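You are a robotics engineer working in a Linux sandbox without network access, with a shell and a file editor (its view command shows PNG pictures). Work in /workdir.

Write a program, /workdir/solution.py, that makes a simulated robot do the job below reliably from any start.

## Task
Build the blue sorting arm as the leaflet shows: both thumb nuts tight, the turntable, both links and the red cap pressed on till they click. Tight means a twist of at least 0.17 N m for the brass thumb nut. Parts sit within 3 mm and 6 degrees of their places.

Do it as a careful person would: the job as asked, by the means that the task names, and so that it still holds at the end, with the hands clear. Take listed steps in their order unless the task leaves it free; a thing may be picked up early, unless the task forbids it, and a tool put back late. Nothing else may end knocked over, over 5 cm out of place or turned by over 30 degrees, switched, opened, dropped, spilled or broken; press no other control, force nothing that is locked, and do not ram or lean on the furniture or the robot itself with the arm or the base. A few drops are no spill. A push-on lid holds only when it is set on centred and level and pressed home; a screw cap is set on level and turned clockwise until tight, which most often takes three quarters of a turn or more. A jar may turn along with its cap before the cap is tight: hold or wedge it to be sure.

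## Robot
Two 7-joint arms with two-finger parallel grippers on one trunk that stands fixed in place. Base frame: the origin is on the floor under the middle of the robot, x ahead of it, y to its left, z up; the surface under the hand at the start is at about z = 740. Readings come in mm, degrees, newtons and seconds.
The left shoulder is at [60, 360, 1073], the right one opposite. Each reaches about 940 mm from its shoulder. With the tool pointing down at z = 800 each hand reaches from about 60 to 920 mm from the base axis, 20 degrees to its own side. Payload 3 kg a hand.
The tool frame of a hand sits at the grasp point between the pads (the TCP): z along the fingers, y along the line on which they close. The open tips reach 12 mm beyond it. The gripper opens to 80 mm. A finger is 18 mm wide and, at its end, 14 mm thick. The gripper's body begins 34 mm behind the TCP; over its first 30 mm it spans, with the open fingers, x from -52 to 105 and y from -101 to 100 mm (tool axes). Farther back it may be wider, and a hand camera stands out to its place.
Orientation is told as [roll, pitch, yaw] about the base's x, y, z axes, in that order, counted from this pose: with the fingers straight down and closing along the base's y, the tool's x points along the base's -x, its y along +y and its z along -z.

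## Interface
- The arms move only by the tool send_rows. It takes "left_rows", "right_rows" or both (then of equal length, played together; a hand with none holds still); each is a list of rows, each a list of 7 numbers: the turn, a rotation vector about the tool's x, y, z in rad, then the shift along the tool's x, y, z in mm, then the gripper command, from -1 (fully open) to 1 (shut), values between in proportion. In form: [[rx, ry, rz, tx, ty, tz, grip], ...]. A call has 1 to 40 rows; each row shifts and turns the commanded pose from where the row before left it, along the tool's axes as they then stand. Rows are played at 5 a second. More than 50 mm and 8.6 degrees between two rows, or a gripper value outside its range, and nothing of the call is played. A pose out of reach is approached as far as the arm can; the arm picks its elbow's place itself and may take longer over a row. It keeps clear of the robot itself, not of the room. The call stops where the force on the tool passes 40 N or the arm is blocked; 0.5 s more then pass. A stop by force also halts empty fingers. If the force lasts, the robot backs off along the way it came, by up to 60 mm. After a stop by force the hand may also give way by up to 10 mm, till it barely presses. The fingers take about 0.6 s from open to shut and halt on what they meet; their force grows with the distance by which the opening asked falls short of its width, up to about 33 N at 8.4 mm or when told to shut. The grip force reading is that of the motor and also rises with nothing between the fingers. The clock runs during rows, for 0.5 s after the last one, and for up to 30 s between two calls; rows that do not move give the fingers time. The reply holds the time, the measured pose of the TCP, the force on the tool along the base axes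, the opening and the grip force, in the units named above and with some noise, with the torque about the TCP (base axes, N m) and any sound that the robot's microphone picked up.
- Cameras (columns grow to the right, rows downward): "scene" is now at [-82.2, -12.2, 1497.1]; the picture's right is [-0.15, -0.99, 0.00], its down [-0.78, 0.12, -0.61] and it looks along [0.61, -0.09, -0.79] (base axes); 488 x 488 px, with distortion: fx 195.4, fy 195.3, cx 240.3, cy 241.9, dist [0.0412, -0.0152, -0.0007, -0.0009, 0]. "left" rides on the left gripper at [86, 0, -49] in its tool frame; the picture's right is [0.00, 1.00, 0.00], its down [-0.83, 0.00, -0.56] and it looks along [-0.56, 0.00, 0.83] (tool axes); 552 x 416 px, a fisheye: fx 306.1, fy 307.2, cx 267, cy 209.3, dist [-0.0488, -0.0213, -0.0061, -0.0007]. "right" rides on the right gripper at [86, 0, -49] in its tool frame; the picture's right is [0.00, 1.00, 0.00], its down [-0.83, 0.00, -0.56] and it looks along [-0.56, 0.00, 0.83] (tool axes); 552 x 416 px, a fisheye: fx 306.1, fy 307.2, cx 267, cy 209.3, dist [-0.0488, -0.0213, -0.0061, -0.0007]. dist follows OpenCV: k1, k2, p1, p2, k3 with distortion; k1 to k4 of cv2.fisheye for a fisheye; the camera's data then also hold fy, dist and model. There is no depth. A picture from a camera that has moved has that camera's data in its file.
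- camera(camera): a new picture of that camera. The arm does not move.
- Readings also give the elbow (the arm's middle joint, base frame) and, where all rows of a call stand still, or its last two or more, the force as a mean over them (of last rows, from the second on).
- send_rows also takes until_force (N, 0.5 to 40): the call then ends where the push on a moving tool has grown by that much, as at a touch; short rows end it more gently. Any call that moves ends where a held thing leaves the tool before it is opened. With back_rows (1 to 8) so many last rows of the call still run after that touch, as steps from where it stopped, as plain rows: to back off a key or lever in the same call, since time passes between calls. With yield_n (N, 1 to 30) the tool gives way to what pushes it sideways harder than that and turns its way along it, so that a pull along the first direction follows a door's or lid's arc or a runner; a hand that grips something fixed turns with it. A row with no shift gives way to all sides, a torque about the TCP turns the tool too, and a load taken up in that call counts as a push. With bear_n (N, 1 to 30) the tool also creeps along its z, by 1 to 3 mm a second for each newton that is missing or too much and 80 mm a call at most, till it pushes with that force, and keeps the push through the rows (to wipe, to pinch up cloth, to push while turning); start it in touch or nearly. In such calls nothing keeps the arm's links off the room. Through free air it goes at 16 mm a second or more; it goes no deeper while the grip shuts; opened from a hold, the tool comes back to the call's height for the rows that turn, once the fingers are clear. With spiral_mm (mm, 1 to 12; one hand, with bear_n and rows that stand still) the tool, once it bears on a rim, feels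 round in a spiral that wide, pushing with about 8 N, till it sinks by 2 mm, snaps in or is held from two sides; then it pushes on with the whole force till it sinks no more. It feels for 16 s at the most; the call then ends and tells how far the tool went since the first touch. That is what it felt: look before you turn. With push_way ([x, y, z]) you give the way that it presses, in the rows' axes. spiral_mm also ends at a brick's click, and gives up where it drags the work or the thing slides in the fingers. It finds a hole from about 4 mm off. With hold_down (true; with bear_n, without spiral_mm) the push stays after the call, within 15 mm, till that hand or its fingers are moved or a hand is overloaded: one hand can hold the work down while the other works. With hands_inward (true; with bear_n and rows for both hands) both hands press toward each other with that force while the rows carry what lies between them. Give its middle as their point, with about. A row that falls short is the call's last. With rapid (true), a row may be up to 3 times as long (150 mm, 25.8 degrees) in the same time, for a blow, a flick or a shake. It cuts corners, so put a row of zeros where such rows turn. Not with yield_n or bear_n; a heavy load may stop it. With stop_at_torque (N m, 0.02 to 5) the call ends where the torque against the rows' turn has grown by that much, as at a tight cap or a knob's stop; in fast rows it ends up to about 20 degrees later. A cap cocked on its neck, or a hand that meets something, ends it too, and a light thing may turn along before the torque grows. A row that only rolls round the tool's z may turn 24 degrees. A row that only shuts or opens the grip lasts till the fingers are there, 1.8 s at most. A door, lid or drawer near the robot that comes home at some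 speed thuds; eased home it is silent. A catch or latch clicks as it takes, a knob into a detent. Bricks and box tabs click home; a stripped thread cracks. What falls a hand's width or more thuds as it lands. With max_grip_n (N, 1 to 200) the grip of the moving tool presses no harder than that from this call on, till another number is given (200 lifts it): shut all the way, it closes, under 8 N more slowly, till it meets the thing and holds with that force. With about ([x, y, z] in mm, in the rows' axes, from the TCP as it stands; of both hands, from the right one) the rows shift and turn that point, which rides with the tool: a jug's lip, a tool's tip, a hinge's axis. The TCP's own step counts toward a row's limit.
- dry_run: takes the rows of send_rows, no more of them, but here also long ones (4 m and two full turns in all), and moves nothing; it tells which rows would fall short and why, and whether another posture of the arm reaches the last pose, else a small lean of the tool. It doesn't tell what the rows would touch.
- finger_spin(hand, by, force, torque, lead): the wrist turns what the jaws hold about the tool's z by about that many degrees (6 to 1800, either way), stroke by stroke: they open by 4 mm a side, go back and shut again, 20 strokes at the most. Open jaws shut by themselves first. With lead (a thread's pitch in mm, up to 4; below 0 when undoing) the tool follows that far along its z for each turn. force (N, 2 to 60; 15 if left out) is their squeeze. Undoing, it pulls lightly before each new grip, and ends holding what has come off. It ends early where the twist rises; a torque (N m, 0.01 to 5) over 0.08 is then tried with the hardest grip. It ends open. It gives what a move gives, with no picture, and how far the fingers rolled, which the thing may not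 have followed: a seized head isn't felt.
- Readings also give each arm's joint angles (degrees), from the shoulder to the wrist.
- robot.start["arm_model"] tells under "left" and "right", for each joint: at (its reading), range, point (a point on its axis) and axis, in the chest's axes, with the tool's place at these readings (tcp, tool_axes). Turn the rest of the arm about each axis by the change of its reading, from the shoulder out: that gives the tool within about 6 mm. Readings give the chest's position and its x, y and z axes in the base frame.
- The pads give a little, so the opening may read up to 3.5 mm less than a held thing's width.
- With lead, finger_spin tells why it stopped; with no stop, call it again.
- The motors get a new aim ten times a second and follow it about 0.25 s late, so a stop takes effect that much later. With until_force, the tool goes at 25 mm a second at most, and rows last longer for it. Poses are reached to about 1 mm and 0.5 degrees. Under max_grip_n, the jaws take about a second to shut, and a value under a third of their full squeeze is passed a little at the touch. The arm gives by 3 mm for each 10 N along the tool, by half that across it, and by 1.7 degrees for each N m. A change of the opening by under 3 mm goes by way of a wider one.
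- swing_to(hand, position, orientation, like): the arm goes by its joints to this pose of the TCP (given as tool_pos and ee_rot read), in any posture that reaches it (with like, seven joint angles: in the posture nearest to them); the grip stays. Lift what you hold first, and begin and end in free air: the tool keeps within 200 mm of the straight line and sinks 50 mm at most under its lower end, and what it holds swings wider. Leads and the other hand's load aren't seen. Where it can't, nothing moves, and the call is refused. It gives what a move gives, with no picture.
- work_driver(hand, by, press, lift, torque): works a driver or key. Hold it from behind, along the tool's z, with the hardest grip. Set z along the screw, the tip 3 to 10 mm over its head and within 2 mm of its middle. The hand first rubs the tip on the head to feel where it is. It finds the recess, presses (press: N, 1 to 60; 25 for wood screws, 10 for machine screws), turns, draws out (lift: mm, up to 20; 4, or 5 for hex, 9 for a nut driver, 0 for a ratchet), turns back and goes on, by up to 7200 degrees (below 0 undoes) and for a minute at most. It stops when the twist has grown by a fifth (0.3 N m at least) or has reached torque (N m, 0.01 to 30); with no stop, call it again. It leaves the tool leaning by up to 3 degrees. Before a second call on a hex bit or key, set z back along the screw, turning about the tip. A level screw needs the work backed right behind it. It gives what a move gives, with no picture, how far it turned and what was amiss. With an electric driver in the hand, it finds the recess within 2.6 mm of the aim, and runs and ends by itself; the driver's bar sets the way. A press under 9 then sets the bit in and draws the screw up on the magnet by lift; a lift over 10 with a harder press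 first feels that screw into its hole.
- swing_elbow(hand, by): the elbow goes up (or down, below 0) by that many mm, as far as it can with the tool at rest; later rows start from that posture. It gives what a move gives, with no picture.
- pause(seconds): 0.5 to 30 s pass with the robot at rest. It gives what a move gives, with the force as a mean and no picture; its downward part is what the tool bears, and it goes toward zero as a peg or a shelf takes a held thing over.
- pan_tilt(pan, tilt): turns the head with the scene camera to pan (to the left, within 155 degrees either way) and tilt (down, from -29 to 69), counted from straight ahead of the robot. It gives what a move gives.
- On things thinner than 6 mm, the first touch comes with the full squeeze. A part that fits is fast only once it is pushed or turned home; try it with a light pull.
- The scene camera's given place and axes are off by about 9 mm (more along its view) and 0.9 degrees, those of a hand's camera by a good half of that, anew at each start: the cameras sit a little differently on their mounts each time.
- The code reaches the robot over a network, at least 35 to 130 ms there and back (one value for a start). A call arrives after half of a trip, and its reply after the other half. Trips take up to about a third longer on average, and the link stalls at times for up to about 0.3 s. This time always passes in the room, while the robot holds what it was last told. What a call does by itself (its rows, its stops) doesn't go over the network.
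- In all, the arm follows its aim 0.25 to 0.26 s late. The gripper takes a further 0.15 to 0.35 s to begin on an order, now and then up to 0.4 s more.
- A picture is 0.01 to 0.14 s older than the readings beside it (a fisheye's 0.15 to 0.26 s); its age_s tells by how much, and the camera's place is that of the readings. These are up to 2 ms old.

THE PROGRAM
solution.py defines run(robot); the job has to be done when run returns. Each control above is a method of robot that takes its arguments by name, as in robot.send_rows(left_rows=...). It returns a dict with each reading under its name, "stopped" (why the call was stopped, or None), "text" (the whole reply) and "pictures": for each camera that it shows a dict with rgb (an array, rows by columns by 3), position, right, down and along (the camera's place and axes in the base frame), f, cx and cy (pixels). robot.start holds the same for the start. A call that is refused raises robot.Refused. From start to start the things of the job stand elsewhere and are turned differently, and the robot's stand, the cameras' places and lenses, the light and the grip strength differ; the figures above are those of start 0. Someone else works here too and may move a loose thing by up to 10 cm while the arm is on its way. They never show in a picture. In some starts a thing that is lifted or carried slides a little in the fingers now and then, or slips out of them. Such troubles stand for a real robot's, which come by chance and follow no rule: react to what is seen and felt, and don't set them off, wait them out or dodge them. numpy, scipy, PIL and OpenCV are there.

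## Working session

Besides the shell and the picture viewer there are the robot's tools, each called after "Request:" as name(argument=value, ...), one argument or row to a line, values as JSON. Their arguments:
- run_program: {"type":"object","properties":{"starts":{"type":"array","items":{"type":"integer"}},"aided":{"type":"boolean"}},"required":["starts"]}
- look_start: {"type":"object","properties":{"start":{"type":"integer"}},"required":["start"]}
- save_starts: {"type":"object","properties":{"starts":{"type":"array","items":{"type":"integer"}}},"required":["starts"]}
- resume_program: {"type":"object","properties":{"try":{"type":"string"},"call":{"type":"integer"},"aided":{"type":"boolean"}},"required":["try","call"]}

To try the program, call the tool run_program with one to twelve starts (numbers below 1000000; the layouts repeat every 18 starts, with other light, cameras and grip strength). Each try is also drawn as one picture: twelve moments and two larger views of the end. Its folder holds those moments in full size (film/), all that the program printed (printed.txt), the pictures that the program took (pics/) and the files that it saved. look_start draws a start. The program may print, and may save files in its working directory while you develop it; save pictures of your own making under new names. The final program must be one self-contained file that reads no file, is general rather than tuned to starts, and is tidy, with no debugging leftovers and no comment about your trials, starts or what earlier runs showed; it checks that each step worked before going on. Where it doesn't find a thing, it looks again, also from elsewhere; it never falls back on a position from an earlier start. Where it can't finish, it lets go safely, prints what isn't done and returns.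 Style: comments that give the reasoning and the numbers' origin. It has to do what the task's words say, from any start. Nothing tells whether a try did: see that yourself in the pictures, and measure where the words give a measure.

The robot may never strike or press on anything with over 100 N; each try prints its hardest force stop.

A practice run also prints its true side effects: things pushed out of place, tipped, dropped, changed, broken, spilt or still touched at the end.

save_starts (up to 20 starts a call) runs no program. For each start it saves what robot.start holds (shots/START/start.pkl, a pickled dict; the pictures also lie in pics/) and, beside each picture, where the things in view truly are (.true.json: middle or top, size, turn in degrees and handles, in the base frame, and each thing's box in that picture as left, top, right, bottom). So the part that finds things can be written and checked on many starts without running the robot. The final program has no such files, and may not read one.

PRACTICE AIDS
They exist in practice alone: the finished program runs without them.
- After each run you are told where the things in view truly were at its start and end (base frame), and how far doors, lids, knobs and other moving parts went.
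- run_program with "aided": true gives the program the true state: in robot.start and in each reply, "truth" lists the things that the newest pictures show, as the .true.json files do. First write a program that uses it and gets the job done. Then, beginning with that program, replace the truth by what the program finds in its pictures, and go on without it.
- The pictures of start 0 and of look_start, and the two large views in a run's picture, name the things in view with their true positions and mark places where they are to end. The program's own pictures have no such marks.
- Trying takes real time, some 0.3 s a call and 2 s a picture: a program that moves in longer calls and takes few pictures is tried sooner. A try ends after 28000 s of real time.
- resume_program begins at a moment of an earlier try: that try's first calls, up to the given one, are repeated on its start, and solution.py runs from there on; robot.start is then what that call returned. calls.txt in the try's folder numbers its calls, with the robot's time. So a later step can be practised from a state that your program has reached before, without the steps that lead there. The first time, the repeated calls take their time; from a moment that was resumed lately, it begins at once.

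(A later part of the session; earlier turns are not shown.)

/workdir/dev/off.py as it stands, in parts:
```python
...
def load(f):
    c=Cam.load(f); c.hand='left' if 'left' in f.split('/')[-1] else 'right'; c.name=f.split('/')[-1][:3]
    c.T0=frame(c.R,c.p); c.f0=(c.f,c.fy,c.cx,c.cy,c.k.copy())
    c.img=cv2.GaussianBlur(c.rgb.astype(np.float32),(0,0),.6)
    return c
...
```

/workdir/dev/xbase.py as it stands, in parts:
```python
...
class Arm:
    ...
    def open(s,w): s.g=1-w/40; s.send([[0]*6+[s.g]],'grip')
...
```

```bash
cd /workdir && cat dev/cam.py dev/off.py dev/m2.py dev/m3.py dev/sheet.py tab.py
```

```text
import json, numpy as np, cv2
class Cam:
    def __init__(s, d, rgb=None):
        s.p=np.array(d['position'],float)
        R=np.array([d['right'],d['down'],d['along']],float).T
        u,_,vt=np.linalg.svd(R); s.R=u@vt
        s.f=d['f']; s.fy=d.get('fy',d['f']); s.cx=d['cx']; s.cy=d['cy']; s.k=np.array(d['dist'],float); s.model=d['model']
        s.rgb=d.get('rgb') if rgb is None else rgb
    @staticmethod
    def load(base):
        base=base.replace('.png','')
        return Cam(json.load(open(base+'.json')), cv2.imread(base+'.png')[:,:,::-1].copy())
    def project(s,P):
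        q=(np.asarray(P,float)-s.p)@s.R
        if s.model=='fisheye':
            r=np.hypot(q[...,0],q[...,1]); th=np.arctan2(r,q[...,2]); t2=th*th
            d=th*(1+t2*(s.k[0]+t2*(s.k[1]+t2*(s.k[2]+t2*s.k[3]))))/np.maximum(r,1e-9)
            d=np.where(th<1.35,d,1e3)
            return np.stack([s.cx+s.f*d*q[...,0], s.cy+s.fy*d*q[...,1]],-1)
        x=q[...,0]/q[...,2]; y=q[...,1]/q[...,2]; r2=x*x+y*y; k1,k2,p1,p2,k3=s.k
        d=1+r2*(k1+r2*(k2+r2*k3))
        return np.stack([s.cx+s.f*(x*d+2*p1*x*y+p2*(r2+2*x*x)), s.cy+s.fy*(y*d+p1*(r2+2*y*y)+2*p2*x*y)],-1)
    def ray(s,uv):
        uv=np.asarray(uv,float); x=(uv[...,0]-s.cx)/s.f; y=(uv[...,1]-s.cy)/s.fy
        if s.model=='fisheye':
            r=np.hypot(x,y); th=r.copy()
            for _ in range(12):
                t2=th*th; th=np.minimum(r/(1+t2*(s.k[0]+t2*(s.k[1]+t2*(s.k[2]+t2*s.k[3])))),1.35)
            k=np.sin(th)/np.maximum(r,1e-9)
            q=np.stack([x*k,y*k,np.cos(th)],-1)
        else:
            n=cv2.undistortPoints(uv.reshape(-1,1,2),np.array([[s.f,0,s.cx],[0,s.fy,s.cy],[0,0,1]]),s.k).reshape(uv.shape)
            q=np.concatenate([n,np.ones(uv.shape[:-1]+(1,))],-1); q/=np.linalg.norm(q,axis=-1,keepdims=True)
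        return q@s.R.T
    def hit(s,uv,z):
        d=s.ray(uv); t=(z-s.p[2])/d[...,2]
        return s.p+d*t[...,None]
    def plane(s,o,ex,ey,w,h):
        u,v=np.meshgrid(np.arange(w),np.arange(h))
        P=np.array(o)+u[...,None]*np.array(ex)+v[...,None]*np.array(ey)
        m=s.project(P).astype(np.float32)
        return cv2.remap(s.rgb,m[...,0],m[...,1],cv2.INTER_CUBIC)
def tri(cams,uvs):
    A=np.zeros((3,3));b=np.zeros(3)
    for c,uv in zip(cams,uvs):
        d=c.ray(np.array(uv,float)); M=np.eye(3)-np.outer(d,d); A+=M; b+=M@c.p
    P=np.linalg.solve(A,b)
    return P,[float(np.linalg.norm(c.project(P)-uv)) for c,uv in zip(cams,uvs)]
def save(name,rgb,k=1):
    if k!=1: rgb=cv2.resize(rgb,None,fx=k,fy=k,interpolation=cv2.INTER_CUBIC)
    cv2.imwrite(name,np.ascontiguousarray(rgb[:,:,::-1]) if rgb.ndim==3 else rgb)
"""offline measuring: shape parameters + poses + mount by edge fitting"""
import glob,json,re,ast
from geo import *
from cam import Cam,save,tri
CAM_R = np.array([[0, 1, 0], [-0.827, 0, -0.562], [-0.562, 0, 0.827]]).T
def load(f):
    c=Cam.load(f); c.hand='left' if 'left' in f.split('/')[-1] else 'right'; c.name=f.split('/')[-1][:3]
    c.T0=frame(c.R,c.p); c.f0=(c.f,c.fy,c.cx,c.cy,c.k.copy())
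    c.img=cv2.GaussianBlur(c.rgb.astype(np.float32),(0,0),.6)
    return c
def mount(c,m):
    T=c.T0@twist(np.r_[m[:3],np.radians(m[3:6])]); c.R=T[:3,:3]; c.p=T[:3,3]
    if len(m)>6:
        c.f=c.f0[0]+m[6]; c.fy=c.f0[1]+m[6]; c.k=c.f0[4]+[m[7]/100,0,0,0]
def pose6(v): return frame(Rot.from_euler('xyz',v[3:],degrees=True).as_matrix(),v[:3])
def match(c,sh,T,reach,others=(),thr=2.0):
    eye=apply(inv(T),c.p); E=sh.outline(eye); vis=~sh.blocks(E[:,:3],eye)
    P=apply(T,E[:,:3])
    for s2,T2 in others:
        vis&=~s2.blocks(apply(inv(T2),P),apply(inv(T2),c.p))
    uv=c.project(P); t=c.project(P+E[:,3:]@T[:3,:3].T*.5)-uv; L=np.linalg.norm(t,axis=1)
    vis&=(uv[:,0]>25)&(uv[:,0]<527)&(uv[:,1]>6)&(uv[:,1]<410)&(L>.15)&~((uv[:,1]>285)&(abs(uv[:,0]-267)>95))&(np.hypot(uv[:,0]-267,uv[:,1]-209)<280)
    idx=np.flatnonzero(vis)
    if not len(idx): return idx,np.zeros((0,2)),np.zeros((0,2)),np.zeros(0),uv[vis]
    uv=uv[idx]; t=t[idx]/L[idx,None]; n=np.c_[-t[:,1],t[:,0]]
    o=np.arange(-reach-1,reach+1.01,.5)
    prof=0
    for a in (-1.2,0,1.2):
        q=(uv[:,None]+n[:,None]*o[:,None]+t[:,None]*a).astype(np.float32)
        prof=prof+cv2.remap(c.img,q[...,0],q[...,1],cv2.INTER_CUBIC)/3
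    g=np.linalg.norm(prof[:,2:]-prof[:,:-2],axis=2); o=o[1:-1]
    pk=(g[:,1:-1]>=g[:,2:])&(g[:,1:-1]>g[:,:-2])&(g[:,1:-1]>thr)
    sc=np.where(pk,np.sqrt(g[:,1:-1])*np.exp(-.5*(o[1:-1]/(reach*.6))**2),0)
    j=sc.argmax(1); r=np.arange(len(j)); ok=sc[r,j]>0
    a,b,d=g[r,j],g[r,j+1],g[r,j+2]
    off=o[j+1]+.25*(a-d)/np.minimum(a-2*b+d,-1e-6)
    w=np.minimum(b/12,1)
    return idx[ok],(uv+n*off[:,None])[ok],n[ok],w[ok],uv
def solve(objs,cams,M,free,reaches=(8,5,3,3,2,2),verbose=True,per=None):
    """objs: name->dict(build,par,pose,views); M: hand->mount list; free: list of (obj,param) | (obj,i) | (hand,i) | ('cam',name,i)"""
    per=per if per is not None else {}
    def get(k):
        if k[0]=='cam': return per.setdefault(k[1],[0.]*6)[k[2]]
        return M[k[0]][k[1]] if k[0] in M else (objs[k[0]]['pose'] if isinstance(k[1],int) else objs[k[0]]['par'])[k[1]]
    def put(k,v):
        if k[0]=='cam': per[k[1]][k[2]]=v; return
        (M[k[0]] if k[0] in M else objs[k[0]]['pose'] if isinstance(k[1],int) else objs[k[0]]['par'])[k[1]]=v
    def setc():
        for c in cams.values():
            mount(c,M[c.hand])
            if c.name in per: c.p=c.p+per[c.name][:3]; c.R=Rot.from_rotvec(np.radians(per[c.name][3:])).as_matrix()@c.R
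    for reach in reaches:
        setc(); S={n:Shape(o['build'](**o['par']),2.0) for n,o in objs.items()}
        obs=[]
        for n,o in objs.items():
            oth=[(S[k],pose6(objs[k]['pose'])) for k in objs if k!=n]
            for v in o['views']:
                obs.append((n,v)+match(cams[v],S[n],pose6(o['pose']),reach,oth)[:4])
        def res(S):
            setc(); out=[]
            for n,v,idx,q,nn,w in obs:
                T=pose6(objs[n]['pose']); c=cams[v]
                E=S[n].outline(apply(inv(T),c.p))[idx,:3]
                out.append(((c.project(apply(T,E))-q)*nn).sum(1))
            return np.concatenate(out)
        w0=np.concatenate([o[5] for o in obs]); r=res(S); J=[]
        for k in free:
            v=get(k)
            for h in (1e-4,-1e-4):
              try:
                put(k,v+h); S2=S
                if isinstance(k[1],str) and k[0]!='cam':
                    S2=dict(S)
                    for n,o in objs.items():
                        if o['par'] is objs[k[0]]['par']:
                            S2[n]=Shape(o['build'](**o['par']),2.0,S[n].keep)
                            if len(S2[n].side)!=len(S[n].side): raise IndexError
                J.append((res(S2)-r)/h); break
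              except IndexError: pass
            else: J.append(r*0)
            put(k,v)
        if not free: break
        J=np.array(J).T; d=np.zeros(len(free))
        for it in range(6):
            e=r+J@d; sg=max(.35,reach/6)
            w=w0/(1+(e/sg)**2)**2
            H=J.T@(J*w[:,None])+np.eye(len(free))*.05
            d=-np.linalg.solve(H,J.T@(w*r))
        for k,x in zip(free,d): put(k,get(k)+x)
    setc()
    if verbose and free:
        e=r+J@d; sd=np.sqrt(np.diag(np.linalg.inv(H)))*.5
        print('n',len(e),'median |e|',np.median(abs(e)).round(3),'inl',(abs(e)<.5).mean().round(3))
        print(' '.join(f"{'.'.join(map(str,k[1:])) if isinstance(k[1],str) else k[0]+str(k[1])}={get(k):.2f}"+(f'(+-{s:.2f})' if s>.15 else '') for k,s in zip(free,sd) if k[0]!='cam'))
    return per
def draw(objs,cams,name,views,out,k=4,half=None,cols=3,dots=True):
    S={n:Shape(o['build'](**o['par']),1.0) for n,o in objs.items()}; ims=[]
    for v in views:
        c=cams[v]; T=pose6(objs[name]['pose']); ctr=c.project(apply(T,S[name].mid))
        h=half or 60
        A=np.array([[k,0,k*(h-ctr[0])],[0,k,k*(h-ctr[1])]])
        im=cv2.warpAffine(c.rgb,A,(int(2*h*k),int(2*h*k)),flags=cv2.INTER_CUBIC)
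        im=(255*(im/255.)**.7).astype(np.uint8)
        if dots:
          for n,o in objs.items():
            oth=[(S[j],pose6(objs[j]['pose'])) for j in objs if j!=n]
            uv=match(c,S[n],pose6(o['pose']),2,oth)[4]
            for p in uv@A[:,:2].T+A[:,2]: cv2.circle(im,(int(round(p[0])),int(round(p[1]))),1,(255,255,0) if n==name else (0,255,0),-1)
        cv2.putText(im,v,(3,14),0,.5,(255,0,0),1); ims.append(im)
    while len(ims)%cols: ims.append(ims[0]*0)
    save(out,np.vstack([np.hstack(ims[i:i+cols]) for i in range(0,len(ims),cols)]))
def run_cams(run):
    return {c.name:c for c in map(load,[f for f in sorted(glob.glob(f'../runs/{run}*/pics/*.png')) if 'scene' not in f and '/000_' not in f])}
def use_readings(C,run):
    from base import rpy_to_R,CAM_P
    L=[l for l in open(glob.glob(f'../runs/{run}*/printed.txt')[0]) if l.startswith('[')]
    for l,n in zip(L,C):
        m=re.findall(r'\[[^\]]*\]',l); p=np.array(ast.literal_eval(m[2])); R=rpy_to_R(ast.literal_eval(m[3]))
        u,_,vt=np.linalg.svd(CAM_R); C[n].T0=frame(R@u@vt,p+R@CAM_P)
from off import *
import pickle
from base import rpy_to_R,CAM_P
C=run_cams('005'); N=list(C)
def base(x0,x1,w,t,sx,sl,sw,sh,il,iw,py,pd,ph,td,th,cx,cd,ci,c0,c1,c2,rd):
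    return [box((x0,x1),w,(0,t),'white'),
      box((sx-sl/2,sx+sl/2),sw,(t,sh),'white',holes=[box((sx-il/2,sx+il/2),iw,(t,sh))]),
      cyl(pd,t,ph,'z','white',(0,py)),cyl(pd,t,ph,'z','white',(0,-py)),cyl(td,ph,th,'z','steel',(0,py)),cyl(td,ph,th,'z','steel',(0,-py)),
      cyl(rd,t,c0,'z','white',(cx,0)),cyl(cd,c0,c1,'z','white',(cx,0),holes=[cyl(ci,c2,c1,'z',None,(cx,0))])]
par,pose,M=pickle.load(open('m1.pkl','rb')); par.update(cd=29,ci=23,c0=53,c1=63,c2=56)
def turntable(l,w,t,sy,so,sl,h,il,iw,q):
    return [box(l,w,(0,t),'blue',holes=[box(q,q,(0,t))])]+[box((k*sy-so/2,k*sy+so/2),sl,(t,h),'blue',holes=[box((k*sy-iw/2,k*sy+iw/2),il,(t,h))]) for k in(1,-1)]
def bridge(l,w,t,sy,il,iw,hl,hw,h):
    return [box(l,w,(0,t),'blue',holes=[box((k*sy-iw/2,k*sy+iw/2),il,(0,t)) for k in(1,-1)]),box(hl,hw,(t,h),'blue')]
def servo(w,l,h,e0,e1,el,sy,bd,bh,q,top,r0,r1,rl):
    return [box(w,l,(0,h),'black'),box(w,el,(e0,e1),'black'),cyl(bd,h,bh,'z','black',(0,sy)),box(q,(sy-q/2,sy+q/2),(bh,top),'brass'),box(w+.6,rl,(r0,r1),'red',paint=True)]
def magnet(d,h,rd,top): return [cyl(d,0,h,'z','steel'),cyl(rd,h,top,'z','steel')]
def head(w,h,d): return [box(w,w,(0,h),'orange',holes=[cyl(d,0,h)])]
O={'base':dict(build=base,par=par,pose=pose,views=N[:10]+[N[i] for i in(11,13,16,17,25,31)]),
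 'turntable':dict(build=turntable,par=dict(l=84,w=56,t=6,sy=33,so=12.5,sl=56,h=20,il=50,iw=6.5,q=7),pose=[470,-240,749,0,0,-90],views=N[15:20]+N[25:27]+[N[22]]),
 'bridge':dict(build=bridge,par=dict(l=79,w=48,t=5,sy=33,il=37,iw=6,hl=30,hw=10,h=17),pose=[431,-347,749,0,0,-101],views=N[20:25]),
 'servo':dict(build=servo,par=dict(w=20,l=40,h=37,e0=27,e1=29.5,el=54,sy=-10,bd=12,bh=40,q=6,top=47.5,r0=2,r1=11,rl=36),pose=[436,-96,749,0,0,-95],views=N[10:15]),
 'magnet':dict(build=magnet,par=dict(d=20,h=15,rd=5,top=63),pose=[399,-251,740,0,0,0],views=N[25:27]+[N[17],N[22],N[24]]),
 'head':dict(build=head,par=dict(w=26,h=30,d=6),pose=[535,-386,749,0,0,70],views=N[27:32]+[N[21]])}
M['right'][2]=-2
for k,o in O.items(): print(k); solve({k:o},C,M,[(k,i) for i in ((0,1,5) if k!='magnet' else (0,1))],(10,8,6,4))
F=[('right',i) for i in range(6)]+[(k,i) for k in O for i in ((0,1,2,5) if k=='base' else (0,1,5) if k!='magnet' else (0,1))]
solve(O,C,M,F,(6,4,3))
F+=[(k,p) for k,o in O.items() for p in o['par'] if (k,p)!=('base','t')]
solve(O,C,M,F,(5,4,3,3,2,2))
pickle.dump(({k:(o['par'],o['pose'],o['views']) for k,o in O.items()},M),open('m2.pkl','wb'))
L=[l for l in open('../runs/005_start1/printed.txt')]
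D={}
for l,n in zip(L,N):
    m=re.findall(r'\[[^\]]*\]',l); p=np.array(ast.literal_eval(m[2])); R=rpy_to_R(ast.literal_eval(m[3]))
    D[n]=frame(R@CAM_R,p+R@CAM_P)
import copy
def clone(): return copy.deepcopy(O),copy.deepcopy(M)
o,m=clone(); per=solve(o,C,m,[('cam',n,i) for n in N[:10] for i in range(3)],(2,2))
for n in N[:10]: print(n,np.round(per[n][:3],2),(D[n][:3,3]-C[n].T0[:3,3]).round(2))
print('free lens'); o,m=clone(); solve(o,C,m,F+[('right',6),('right',7)],(2,2))
print('with tool readings')
for n in N: C[n].T0=D[n]
o,m=clone(); solve(o,C,m,F,(5,4,3,2,2))
from off import *
import pickle
C=run_cams('005'); N=list(C); use_readings(C,'005')
def plate(l,w,t,d,py,e): return [box(l,w,(0,t),'white',holes=[cyl(d,0,t),cyl(e,0,t,c=(py,0)),cyl(e,0,t,c=(-py,0))])]
def nut(d,h,e): return [cyl(d,0,h,'z','brass',holes=[cyl(e,0,h)])]
def cap(d,h): return [cyl(d,0,h,'z','red')]
def small(w,h,y0,y1,rw,rt,a,b,sz,bd,by,q,tip,r0,r1):
    return [box(w,(y0,y1),(0,h),'black'),*[box((k*w/2,k*rw/2),(v,v+rt),(r0,r1),'white') for k in(1,-1) for v in(a,b)],cyl(bd,y1,by,'y','black',(0,sz)),box(q,(by,tip),(sz-q/2,sz+q/2),'brass')]
def side(t,w,h,u,z0,tw,top):
    return [box(w,t,(0,z0),'blue')]+[s for k in(1,-1) for s in(box((k*u/2,k*w/2),t,(z0,h),'blue'),box((k*u/2,k*tw/2),t,(h,top),'blue'))]
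def link(t,w,z0,u,top,u2):
    return [box(w,t,(0,z0),'blue')]+[prism([(k*u/2,z0),(k*w/2,z0),(k*w/2,top),(k*u2/2,top)],-t/2,t/2,'y','blue') for k in(1,-1)]
def rack(l,w,h,il,iw): return [box(l,w,(0,h),'wood',holes=[box(il,iw,(0,h))])]
def fore(x0,x1,w,t,d,ry,rt,ax,az,sx,s0,s1,ex,e0,e1,rd,rl,bx,bl,b0,b1):
    return [box((x0,x1),w,(0,t),'blue',holes=[cyl(d,0,t)]),cyl(rd,-rl/2,rl/2,'y','steel',(ax,az)),box((bx-bl/2,bx+bl/2),2*ry-rt,(b0,b1),'blue')]+[prism([(sx,s0),(ex,e0),(ex,e1),(sx,s1)],k*ry-rt/2,k*ry+rt/2,'y','blue') for k in(1,-1)]
def frack(x,w,l,h,y,pw,ph,pl,g,z): 
    return [box((x-l/2,x+l/2),w,(0,h),'wood')]+[box((110-pl/2,110+pl/2),(k*y-pw/2,k*y+pw/2),(0,ph),'wood',holes=[box((110-g/2,110+g/2),(k*y-pw/2,k*y+pw/2),(z,ph))]) for k in(1,-1)]
def prack(x,w,l,h): return [box((k*x-w/2,k*x+w/2),l,(0,h),'wood') for k in(1,-1)]
ps=dict(w=12.7,h=28.5,y0=-15.7,y1=11.3,rw=22.6,rt=2.4,a=-5.3,b=2.9,sz=22.5,bd=11,by=15,q=5.7,tip=21,r0=0,r1=28.7)
pp=dict(t=5,w=48,h=48,u=14,z0=16,tw=36,top=57); pl=dict(t=6,w=18,z0=72,u=6,top=84,u2=11)
pr=dict(l=57,w=15,h=12,il=50,iw=7); pr2=dict(l=27,w=15,h=16,il=19,iw=7); pn=dict(d=25,h=12,e=7)
O={'plate':dict(build=plate,par=dict(l=136,w=36,t=5,d=14,py=56,e=7),pose=[465,140,757,0,0,-90],views=N[34:37]),
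 'prack':dict(build=prack,par=dict(x=35,w=8,l=50,h=8),pose=[465,140,749,0,0,-90],views=N[34:37]),
 'nut1':dict(build=nut,par=pn,pose=[469,16,749,0,0,0],views=N[36:39]),
 'nut2':dict(build=nut,par=pn,pose=[583,30,749,0,0,0],views=N[38:41]+[N[43]]),
 'cap':dict(build=cap,par=dict(d=16,h=14),pose=[542,21,749,0,0,0],views=N[38:41]+[N[36],N[43]]),
 's1':dict(build=small,par=ps,pose=[600,195,749,0,0,0],views=N[41:47]),
 's2':dict(build=small,par=ps,pose=[600,120,749,0,0,180],views=N[41:47]),
 'p1':dict(build=side,par=pp,pose=[680,205,749,0,0,0],views=N[46:51]),
 'p2':dict(build=side,par=pp,pose=[680,150,749,0,0,0],views=N[46:51]),
 'r1':dict(build=rack,par=pr,pose=[680,205,749,0,0,0],views=N[46:51]),
 'r2':dict(build=rack,par=pr,pose=[680,150,749,0,0,0],views=N[46:51]),
 'l1':dict(build=link,par=pl,pose=[695,90,749,0,0,0],views=N[51:56]),
 'l2':dict(build=link,par=pl,pose=[695,40,749,0,0,0],views=N[51:56]),
 'r3':dict(build=rack,par=pr2,pose=[695,90,749,0,0,0],views=N[51:56]),
 'r4':dict(build=rack,par=pr2,pose=[695,40,749,0,0,0],views=N[51:56])}
M={'left':[0.]*8,'right':[2.6,1.83,.3,-.32,.45,.49,0,0]}
F=[('left',i) for i in range(6)]
solve({k:O[k] for k in('plate','nut1','cap','p1','p2','l1','l2')},C,M,F,(16,14,12,10,8,6,4,3))
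seen=set()
for k,o in O.items():
    if id(o['par']) not in seen: seen.add(id(o['par'])); F+=[(k,p) for p in o['par']]
F+=[(k,i) for k in('plate','nut1','nut2','cap','p1','p2','l1','l2') for i in(0,1)]
solve(O,C,M,F,(6,5,4,3,3,2,2))
draw(O,C,'s1',N[41:46]+[N[48]],'../v/a.png',6,40)
O2={'fore':dict(build=fore,par=dict(x0=-15,x1=15,w=28,t=4.5,d=6.5,ry=12,rt=4,ax=110,az=52,sx=15,s0=0,s1=9,ex=117,e0=47,e1=58,rd=5,rl=124,bx=65,bl=10,b0=25,b1=33),pose=[600,-330,757,0,0,0],views=N[28:34]),
 'frack':dict(build=frack,par=dict(x=0,w=36,l=24,h=8,y=40,pw=8,ph=62,pl=22,g=6,z=55),pose=[600,-330,749,0,0,0],views=N[28:34])}
solve(O2,C,M,[(k,p) for k,o in O2.items() for p in o['par']]+[('fore',0),('fore',1)],(8,6,5,4,3,3,2,2))
draw(O2,C,'fore',N[29:34],'../v/b.png',2,125)
draw(O,C,'p1',[N[47],N[48],N[50]],'../v/c.png',4,62);draw(O,C,'l1',[N[52],N[53],N[55]],'../v/d.png',3.1,80)
save('../v/c.png',np.vstack([cv2.imread('../v/c.png')[:,:,::-1],cv2.imread('../v/d.png')[:,:,::-1]]))
import sys,glob
from cam import *
def sheet(fs,out,cols=3,k=1,crop=None):
    ims=[]
    for f in fs:
        im=cv2.imread(f)[:,:,::-1]
        if crop: im=im[crop[1]:crop[3],crop[0]:crop[2]]
        im=cv2.resize(im,None,fx=k,fy=k,interpolation=cv2.INTER_CUBIC).copy()
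        cv2.putText(im,f.split('/')[-1][:-4],(3,14),0,0.5,(255,255,0),1)
        ims.append(im)
    H=max(i.shape[0] for i in ims);W=max(i.shape[1] for i in ims)
    ims=[np.pad(i,((0,H-i.shape[0]),(0,W-i.shape[1]),(0,0))) for i in ims]
    while len(ims)%cols: ims.append(ims[0]*0)
    save(out,np.vstack([np.hstack(ims[i:i+cols]) for i in range(0,len(ims),cols)]))
import json,glob,pickle
from collections import defaultdict
D=defaultdict(list)
for s in range(18):
    seen={}
    for c in ['scene','left','right']:
        for t in json.load(open(f'shots/{s}/pics/000_{c}.true.json'))['things']:
            seen[(t['name'],tuple(t['centre']))]=t
    for t in seen.values(): D[t['name']].append((s,t))
    st=pickle.load(open(f'shots/{s}/start.pkl','rb'))
    print(s,st['left_tool_pos'],st['right_tool_pos'],st['left_ee_rot'],st['right_ee_rot'],st['chest position'],st['head pan, tilt'],st['pictures']['left']['f'],st['pictures']['left']['rgb'].shape,st['pictures']['scene']['rgb'].shape)
for n,l in D.items():
    print(n)
    for s,t in l: print('  ',s,t['centre'],t['size'],t['yaw'],t['tilt'],t['foot_top_z'],{k:v for k,v in t.items() if k not in('name','centre','size','yaw','tilt','foot_top_z','box')} or '')
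```

View /workdir/start0/pics/000_scene.png

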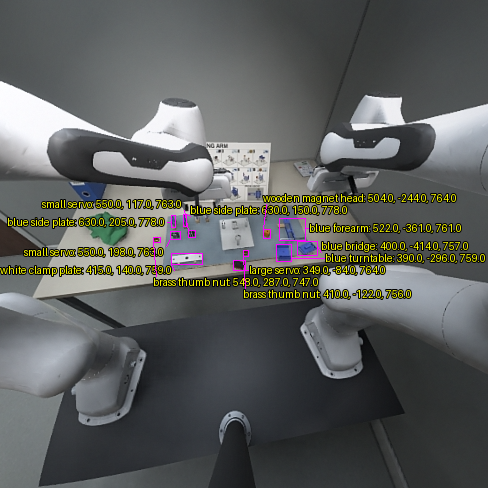

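```bash
cd /workdir && ls runs v runs/008_start1 runs/008_start1/pics && cat runs/008_start1/log.txt | cut -c1-260 | tail -60; cat runs/008_start1/calls.txt | tail -70 | cut -c1-150
```

```text
runs:
002_start1
003_start0
004_start0
005_start1
006_start1
007_start18
007_start20
007_start21
007_start22
007_start23
007_start24
007_start25
007_start26
008_start1

runs/008_start1:
calls.txt
film
film.png
log.txt
pics
printed.txt
solution.py

runs/008_start1/pics:
000_left.json
000_left.png
000_right.json
000_right.png
000_scene.json
000_scene.png
038_right.json
038_right.png
047_right.json
047_right.png
056_right.json
056_right.png
078_left.json
078_left.png
087_left.json
087_left.png
106_left.json
106_left.png
112_left.json
112_left.png
116_left.json
116_left.png
120_left.json
120_left.png
124_left.json
124_left.png
127_left.json
127_left.png

v:
a.png
b.png
c.png
d.png
e.png
l0.png
l1.png
l2.png
l3.png
left_elbow: [23.8, 368.8, 1394.5]
right_tool_pos: [630.1, -94.4, 787.4]
right_ee_rot: [-0.2, 0.0, 0.1]
right_force: [0.1, 0.4, 0.6]
right_mean force: [-1.64, -0.97, 5.38]
right_ft_torque: [-0.02, -0.03, 0.02]
right_opening: 19.8
right_finger_force: 44.7
right_joint angles: [14.1, 39.1, 11.1, 107.9, -12.8, 34.3, 33.3]
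right_elbow: [310.1, -280.6, 1267.7]
right joints allow a turn about the tool's z of: [130.0, -270.0]
the right tool went since the first touch: [-0.6, -0.4, -13.6]
chest position: [0.1, 0.1, 1072.9]
chest axes: [[1.0, 0.0, 0.0], [0.0, 1.0, 0.0], [0.0, 0.0, 1.0]]
head pan, tilt: [-7.4, 54.5]
stopped in row 2 (right hand): it sank and bears again, or is held from two sides; the commanded pose is now the measured one
still 48.7 [630.1, -94.4, 787.4] [-0.2, 0.0, 0.0] F [-0.15, -0.22, 0.61] T [0.03, 0.0, -0.03] o 19.8 43.8  
grip 49.8 [630.1, -94.4, 787.4] [-0.2, 0.0, 0.0] F [0.17, 0.1, 0.03] T [0.03, -0.04, -0.01] o 35.3 0.0  
PIC right [630.7, -94.4, 846.7] [-0.2, 0.0, 0.0] 35.3
   truth large servo [630.0, -94.0, 781.0] -90.0 0 [757.0, 804.0]
settled 2 63.1 [465.6, 139.4, 763.2] [-0.2, -0.1, -90.0] F [0.5, 0.0, 0.4] T [0.03, -0.02, -0.01] o 50.1 0.0  
grip 64.8 [465.8, 139.7, 763.4] [0.2, -0.1, -90.1] F [-0.21, 0.09, 0.4] T [-0.02, -0.01, 0.02] o 35.2 44.1  
lifted 66.4 [464.7, 138.1, 853.7] [0.1, -0.1, -90.0] F [-0.2, -0.1, 0.2] T [0.01, 0.04, -0.02] o 35.2 44.3  
settled 5 74.3 [620.8, -94.3, 817.8] [-0.1, -0.2, -90.1] F [0.4, 0.6, -0.7] T [-0.02, 0.01, 0.02] o 35.2 44.1  
PIC left [620.8, -94.3, 817.8] [-0.1, -0.2, -90.1] 35.2
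   truth white clamp plate [621.0, -94.0, 814.0] -90.0 0 [811.0, 817.0]
down 77.4 [620.5, -95.0, 805.1] [-0.1, -0.2, -90.1] F [-0.2, 1.1, 0.4] T [0.01, 0.0, -0.02] o 35.2 43.8 stopped in row 8 (left hand): the force on the tool changed by as much as was asked; the commanded pose now lies on the row's line, as far along as the tool
still 78.4 [620.6, -95.0, 805.2] [-0.1, -0.2, -90.1] F [-0.54, 0.12, -0.03] T [0.01, -0.03, 0.0] o 35.2 43.9  
spiral 95.6 [618.3, -95.4, 804.6] [1.3, 0.0, -88.5] F [-0.37, -0.23, 6.95] T [0.03, -0.11, -0.99] o 35.2 43.7  {'the left tool went since the first touch': [-2.5, -0.2, -0.5]}
grip 97.2 [618.2, -95.1, 804.8] [1.4, 0.0, -88.7] F [-0.06, 0.22, 0.5] T [0.0, -0.03, 0.0] o 50.1 0.0  
PIC left [625.5, -91.2, 861.0] [0.9, 0.1, -86.7] 50.1
   truth white clamp plate [619.0, -94.0, 796.0] -90.0 0 [793.0, 798.0]
settled 2 107.0 [583.0, 30.1, 761.5] [0.3, 0.0, 0.0] F [0.2, 0.1, 0.1] T [-0.03, -0.01, 0.0] o 39.5 0.1  
grip 108.2 [583.0, 30.1, 761.6] [0.3, 0.0, 0.0] F [-0.14, -0.09, 0.36] T [0.03, 0.04, 0.02] o 23.9 43.9  
lifted 109.8 [583.0, 30.6, 853.3] [0.3, 0.0, 0.0] F [0.3, 0.6, -0.4] T [0.01, -0.02, -0.02] o 23.9 43.9  
settled 5 116.0 [620.1, -38.8, 825.9] [0.0, 0.3, 0.1] F [0.0, 0.4, -0.6] T [-0.01, 0.08, -0.04] o 23.9 44.2  
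PIC left [620.2, -38.9, 826.0] [0.0, 0.3, 0.1] 23.9
   truth brass thumb nut [620.0, -39.0, 820.0] 5.0 0 [813.0, 828.0]
   truth brass thumb nut [469.0, 16.0, 756.0] 94.0 0 [749.0, 763.0]
down 118.2 [619.9, -40.0, 822.8] [0.0, 0.3, 0.1] F [-0.5, -0.4, 0.1] T [0.02, -0.01, 0.01] o 23.9 43.5 stopped in row 4 (left hand): the force on the tool changed by as much as was asked; the commanded pose now lies on the row's line, as far along as the tool 
still 119.2 [619.9, -40.0, 822.8] [0.0, 0.3, 0.1] F [0.21, -0.14, 0.08] T [-0.01, 0.04, 0.01] o 23.9 44.4  
spiral 123.8 [618.2, -37.7, 816.6] [0.1, 0.3, 0.0] F [-1.27, 0.08, 6.5] T [-0.05, -0.03, -0.01] o 23.9 44.5 stopped in row 2 (left hand): it sank and bears again, or is held from two sides; the commanded pose is now the measured one {'the left tool went since 
PIC left [618.2, -37.7, 816.6] [0.1, 0.3, 0.0] 23.9
   truth brass thumb nut [618.0, -38.0, 811.0] 5.0 0 [804.0, 818.0]
   truth brass thumb nut [469.0, 16.0, 756.0] 94.0 0 [749.0, 763.0]
spin 167.9 [618.5, -37.7, 814.4] [-0.5, -0.2, 178.9] F [-0.18, 0.31, -0.15] T [0.0, -0.02, 0.03] o 38.8 0.2  {'fingers rolled': 720.0, 'strokes': 5}
PIC left [618.5, -37.7, 814.4] [-0.5, -0.2, 178.9] 38.8
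   truth brass thumb nut [618.0, -38.0, 809.0] 21.0 0 [802.0, 816.0]
   truth brass thumb nut [469.0, 16.0, 756.0] 94.0 0 [749.0, 763.0]
spin 220.6 [618.5, -37.5, 812.5] [-0.9, -0.2, 178.1] F [-0.08, 0.14, -0.17] T [0.02, 0.02, 0.02] o 36.0 0.2  {'fingers rolled': 720.0, 'strokes': 5}
PIC left [618.5, -37.5, 812.5] [-0.9, -0.2, 178.1] 36.0
   truth brass thumb nut [618.0, -37.0, 807.0] 21.0 0 [800.0, 814.0]
   truth brass thumb nut [469.0, 16.0, 756.0] 94.0 0 [749.0, 763.0]
spin 273.0 [618.3, -37.6, 812.4] [-1.3, -0.6, 177.2] F [-0.96, 0.5, 0.12] T [0.0, 0.01, -0.02] o 35.7 0.1  {'fingers rolled': 720.0, 'strokes': 5}
PIC left [618.3, -37.6, 812.4] [-1.3, -0.6, 177.2] 35.7
   truth brass thumb nut [618.0, -37.0, 805.0] 20.0 0 [798.0, 812.0]
   truth brass thumb nut [469.0, 16.0, 756.0] 94.0 0 [749.0, 763.0]
PIC left [618.2, -36.7, 870.9] [-1.3, -0.6, 177.2] 35.7
   truth brass thumb nut [618.0, -37.0, 805.0] 20.0 0 [798.0, 812.0]
   truth brass thumb nut [469.0, 16.0, 756.0] 94.0 0 [749.0, 763.0]
37 40.2 s send_rows
38 41.2 s send_rows
39 41.9 s send_rows
40 42.0 s camera
41 43.4 s send_rows
42 44.3 s send_rows
43 47.7 s send_rows
44 48.7 s send_rows
45 49.8 s send_rows
46 51.0 s send_rows
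47 51.7 s send_rows
48 51.8 s camera
49 54.0 s send_rows
50 57.7 s send_rows
51 59.3 s send_rows
52 60.2 s send_rows
53 61.2 s send_rows
54 62.1 s send_rows
55 63.1 s send_rows
56 64.8 s send_rows
57 66.4 s send_rows
58 68.5 s send_rows
59 69.5 s send_rows
60 70.5 s send_rows
61 71.4 s send_rows
62 72.4 s send_rows
63 73.4 s send_rows
64 74.3 s send_rows
65 75.1 s send_rows
66 75.2 s camera
67 77.4 s send_rows
68 78.4 s send_rows
69 95.6 s send_rows
70 97.2 s send_rows
71 98.2 s send_rows
72 99.0 s send_rows
73 99.0 s camera
74 101.8 s send_rows
75 103.0 s send_rows
76 104.1 s send_rows
77 105.1 s send_rows
78 106.0 s send_rows
79 107.0 s send_rows
80 108.2 s send_rows
81 109.8 s send_rows
82 111.1 s send_rows
83 112.0 s send_rows
84 113.0 s send_rows
85 114.1 s send_rows
86 115.1 s send_rows
87 116.0 s send_rows
88 116.8 s send_rows
89 116.9 s camera
90 118.2 s send_rows
91 119.2 s send_rows
92 123.8 s send_rows
93 124.5 s send_rows
94 124.6 s camera
95 167.9 s finger_spin
96 168.7 s send_rows
97 168.7 s camera
98 220.6 s finger_spin
99 221.4 s send_rows
100 221.4 s camera
101 273.0 s finger_spin
102 273.8 s send_rows
103 273.8 s camera
104 275.0 s send_rows
105 275.7 s send_rows
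106 275.8 s camera
```

```bash
cd /workdir && python3 -c "
import cv2,numpy as np
for i in range(4): print(cv2.imread(f'v/l{i}.png').shape)
"; tail -30 runs/008_start1/printed.txt | cut -c1-400; ls runs/005_start1/pics | wc -l; cat shots/1/pics/000_right.true.json | head -c 2500
```

```text
(1232, 1232, 3)
(1232, 1232, 3)
(1232, 1232, 3)
(1232, 1232, 3)
118
{"time_s": 0.0, "things": [{"name": "large servo", "centre": [436.0, -96.0, 773.0], "size": [20.0, 54.0, 48.0], "yaw": -95.0, "tilt": 0, "foot_top_z": [749.0, 796.0], "box": [474, 65, 519, 123]}, {"name": "white clamp plate", "centre": [465.0, 140.0, 759.0], "size": [136.0, 36.0, 5.0], "yaw": -90.0, "tilt": 0, "foot_top_z": [757.0, 762.0], "box": [538, 118, 571, 155]}, {"name": "blue side plate", "centre": [680.0, 205.0, 778.0], "size": [5.0, 48.0, 58.0], "yaw": -90.0, "tilt": 0, "foot_top_z": [749.0, 807.0], "box": [536, 221, 554, 253]}, {"name": "small servo", "centre": [600.0, 198.0, 763.0], "size": [23.0, 29.0, 38.0], "yaw": -180.0, "tilt": 90, "foot_top_z": [749.0, 778.0], "box": [545, 191, 558, 209]}, {"name": "blue side plate", "centre": [680.0, 150.0, 778.0], "size": [5.0, 48.0, 58.0], "yaw": -90.0, "tilt": 0, "foot_top_z": [749.0, 807.0], "box": [525, 221, 545, 255]}, {"name": "small servo", "centre": [600.0, 117.0, 763.0], "size": [23.0, 29.0, 38.0], "yaw": 0.0, "tilt": 90, "foot_top_z": [749.0, 778.0], "box": [531, 191, 546, 209]}, {"name": "blue bridge", "centre": [431.0, -347.0, 757.0], "size": [79.0, 48.0, 17.0], "yaw": -101.0, "tilt": 0, "foot_top_z": [749.0, 766.0], "box": [269, 24, 359, 84]}, {"name": "round electromagnet", "centre": [399.0, -251.0, 772.0], "size": [20.0, 20.0, 63.0], "yaw": 156.0, "tilt": 0, "foot_top_z": [740.0, 803.0], "box": [385, 25, 424, 50]}, {"name": "wooden magnet head", "centre":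 [535.0, -386.0, 764.0], "size": [26.0, 26.0, 30.0], "yaw": 70.0, "tilt": 0, "foot_top_z": [749.0, 779.0], "box": [259, 130, 291, 167]}, {"name": "blue forearm", "centre": [651.0, -330.0, 786.0], "size": [124.0, 132.0, 58.0], "yaw": -90.0, "tilt": 0, "foot_top_z": [757.0, 815.0], "box": [270, 184, 363, 295]}, {"name": "brass thumb nut", "centre": [583.0, 30.0, 756.0], "size": [25.0, 25.0, 14.0], "yaw": 5.0, "tilt": 0, "foot_top_z": [749.0, 763.0], "box": [512, 181, 524, 198]}, {"name": "brass thumb nut", "centre": [469.0, 16.0, 756.0], "size": [25.0, 25.0, 14.0], "yaw": 94.0, "tilt": 0, "foot_top_z": [749.0, 763.0], "box": [522, 116, 537, 138]}, {"name": "blue turntable", "centre": [470.0, -240.0, 759.0], "size": [84.0, 56.0, 20.0], "yaw": -90.0, "tilt": 0, "foot_top_z": [749.0, 769.0], "box": [361, 67, 446, 129]}, {"name": "blue forked link", "centre": [695.0, 90.0, 791.0], "size": [18.0, 84.0, 6.0], "yaw": -180.0, "tilt": 90, "foot_top_z": [749.0, 833.0], "box": [511, 236, 535, 272]}, {"name": "blue forked link", "centre": [695.0, 40.0,
```

View /workdir/v/l2.png

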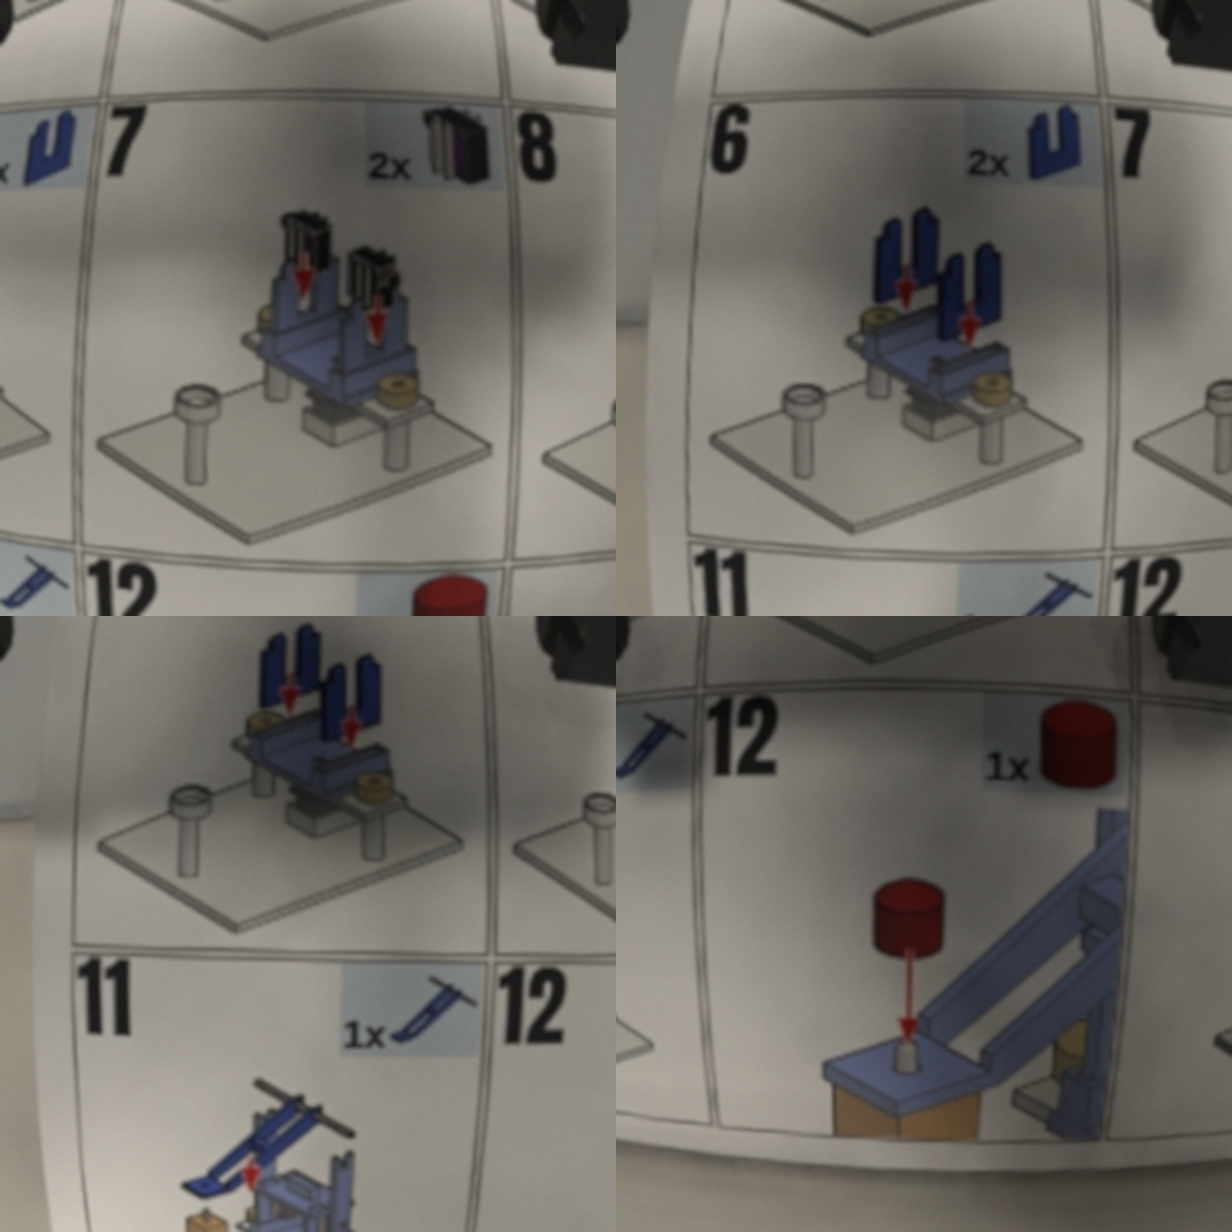

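View /workdir/v/l3.png

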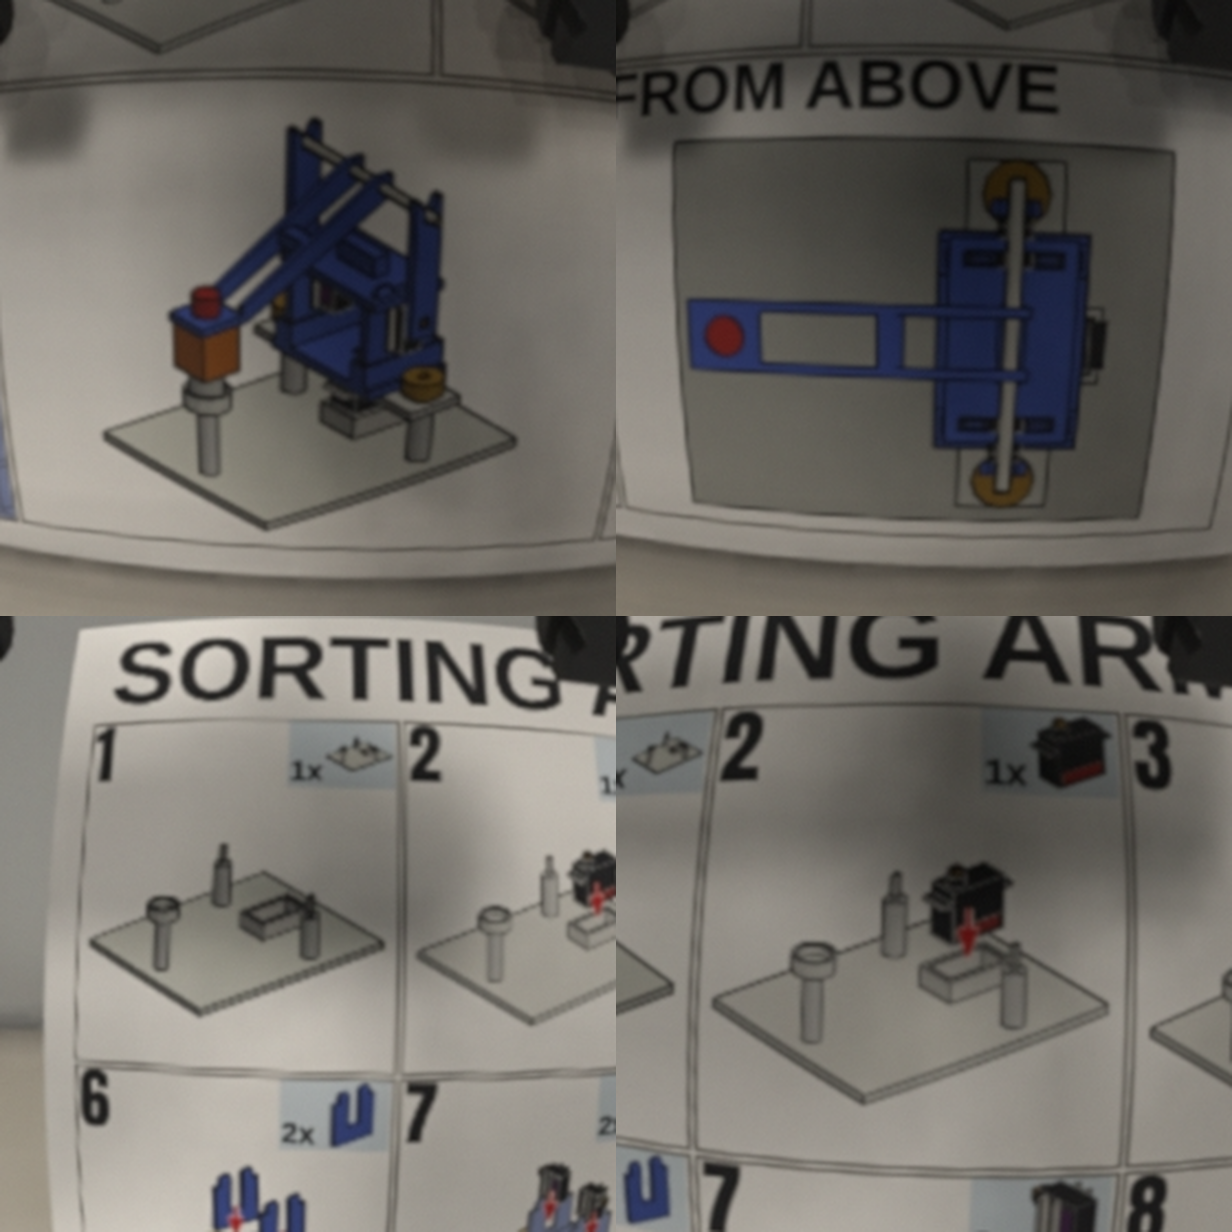

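```bash
cd /workdir && ls runs/008_start1/film; python3 - <<'E'
import json,glob
names=set()
for f in glob.glob('shots/*/pics/*.true.json'):
    for t in json.load(open(f))['things']: names.add(t['name'])
print(names)
print(json.load(open('shots/1/pics/000_right.true.json')).keys())
import cv2,numpy as np
fs=sorted(glob.glob('runs/008_start1/film/*'))
for f in fs: print(f,cv2.imread(f).shape)
E
```

```text
00_0s.png
01_11s.png
02_23s.png
03_34s.png
04_48s.png
05_59s.png
06_70s.png
07_96s.png
08_108s.png
09_124s.png
10_221s.png
11_276s.png
{'white clamp plate', 'red end cap', 'blue forearm', 'blue bridge', 'round electromagnet', 'blue forked link', 'brass thumb nut', 'small servo', 'blue side plate', 'blue turntable', 'large servo', 'wooden magnet head'}
dict_keys(['time_s', 'things'])
runs/008_start1/film/00_0s.png (400, 640, 3)
runs/008_start1/film/01_11s.png (400, 640, 3)
runs/008_start1/film/02_23s.png (400, 640, 3)
runs/008_start1/film/03_34s.png (400, 640, 3)
runs/008_start1/film/04_48s.png (400, 640, 3)
runs/008_start1/film/05_59s.png (400, 640, 3)
runs/008_start1/film/06_70s.png (400, 640, 3)
runs/008_start1/film/07_96s.png (400, 640, 3)
runs/008_start1/film/08_108s.png (400, 640, 3)
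runs/008_start1/film/09_124s.png (400, 640, 3)
runs/008_start1/film/10_221s.png (400, 640, 3)
runs/008_start1/film/11_276s.png (400, 640, 3)
```

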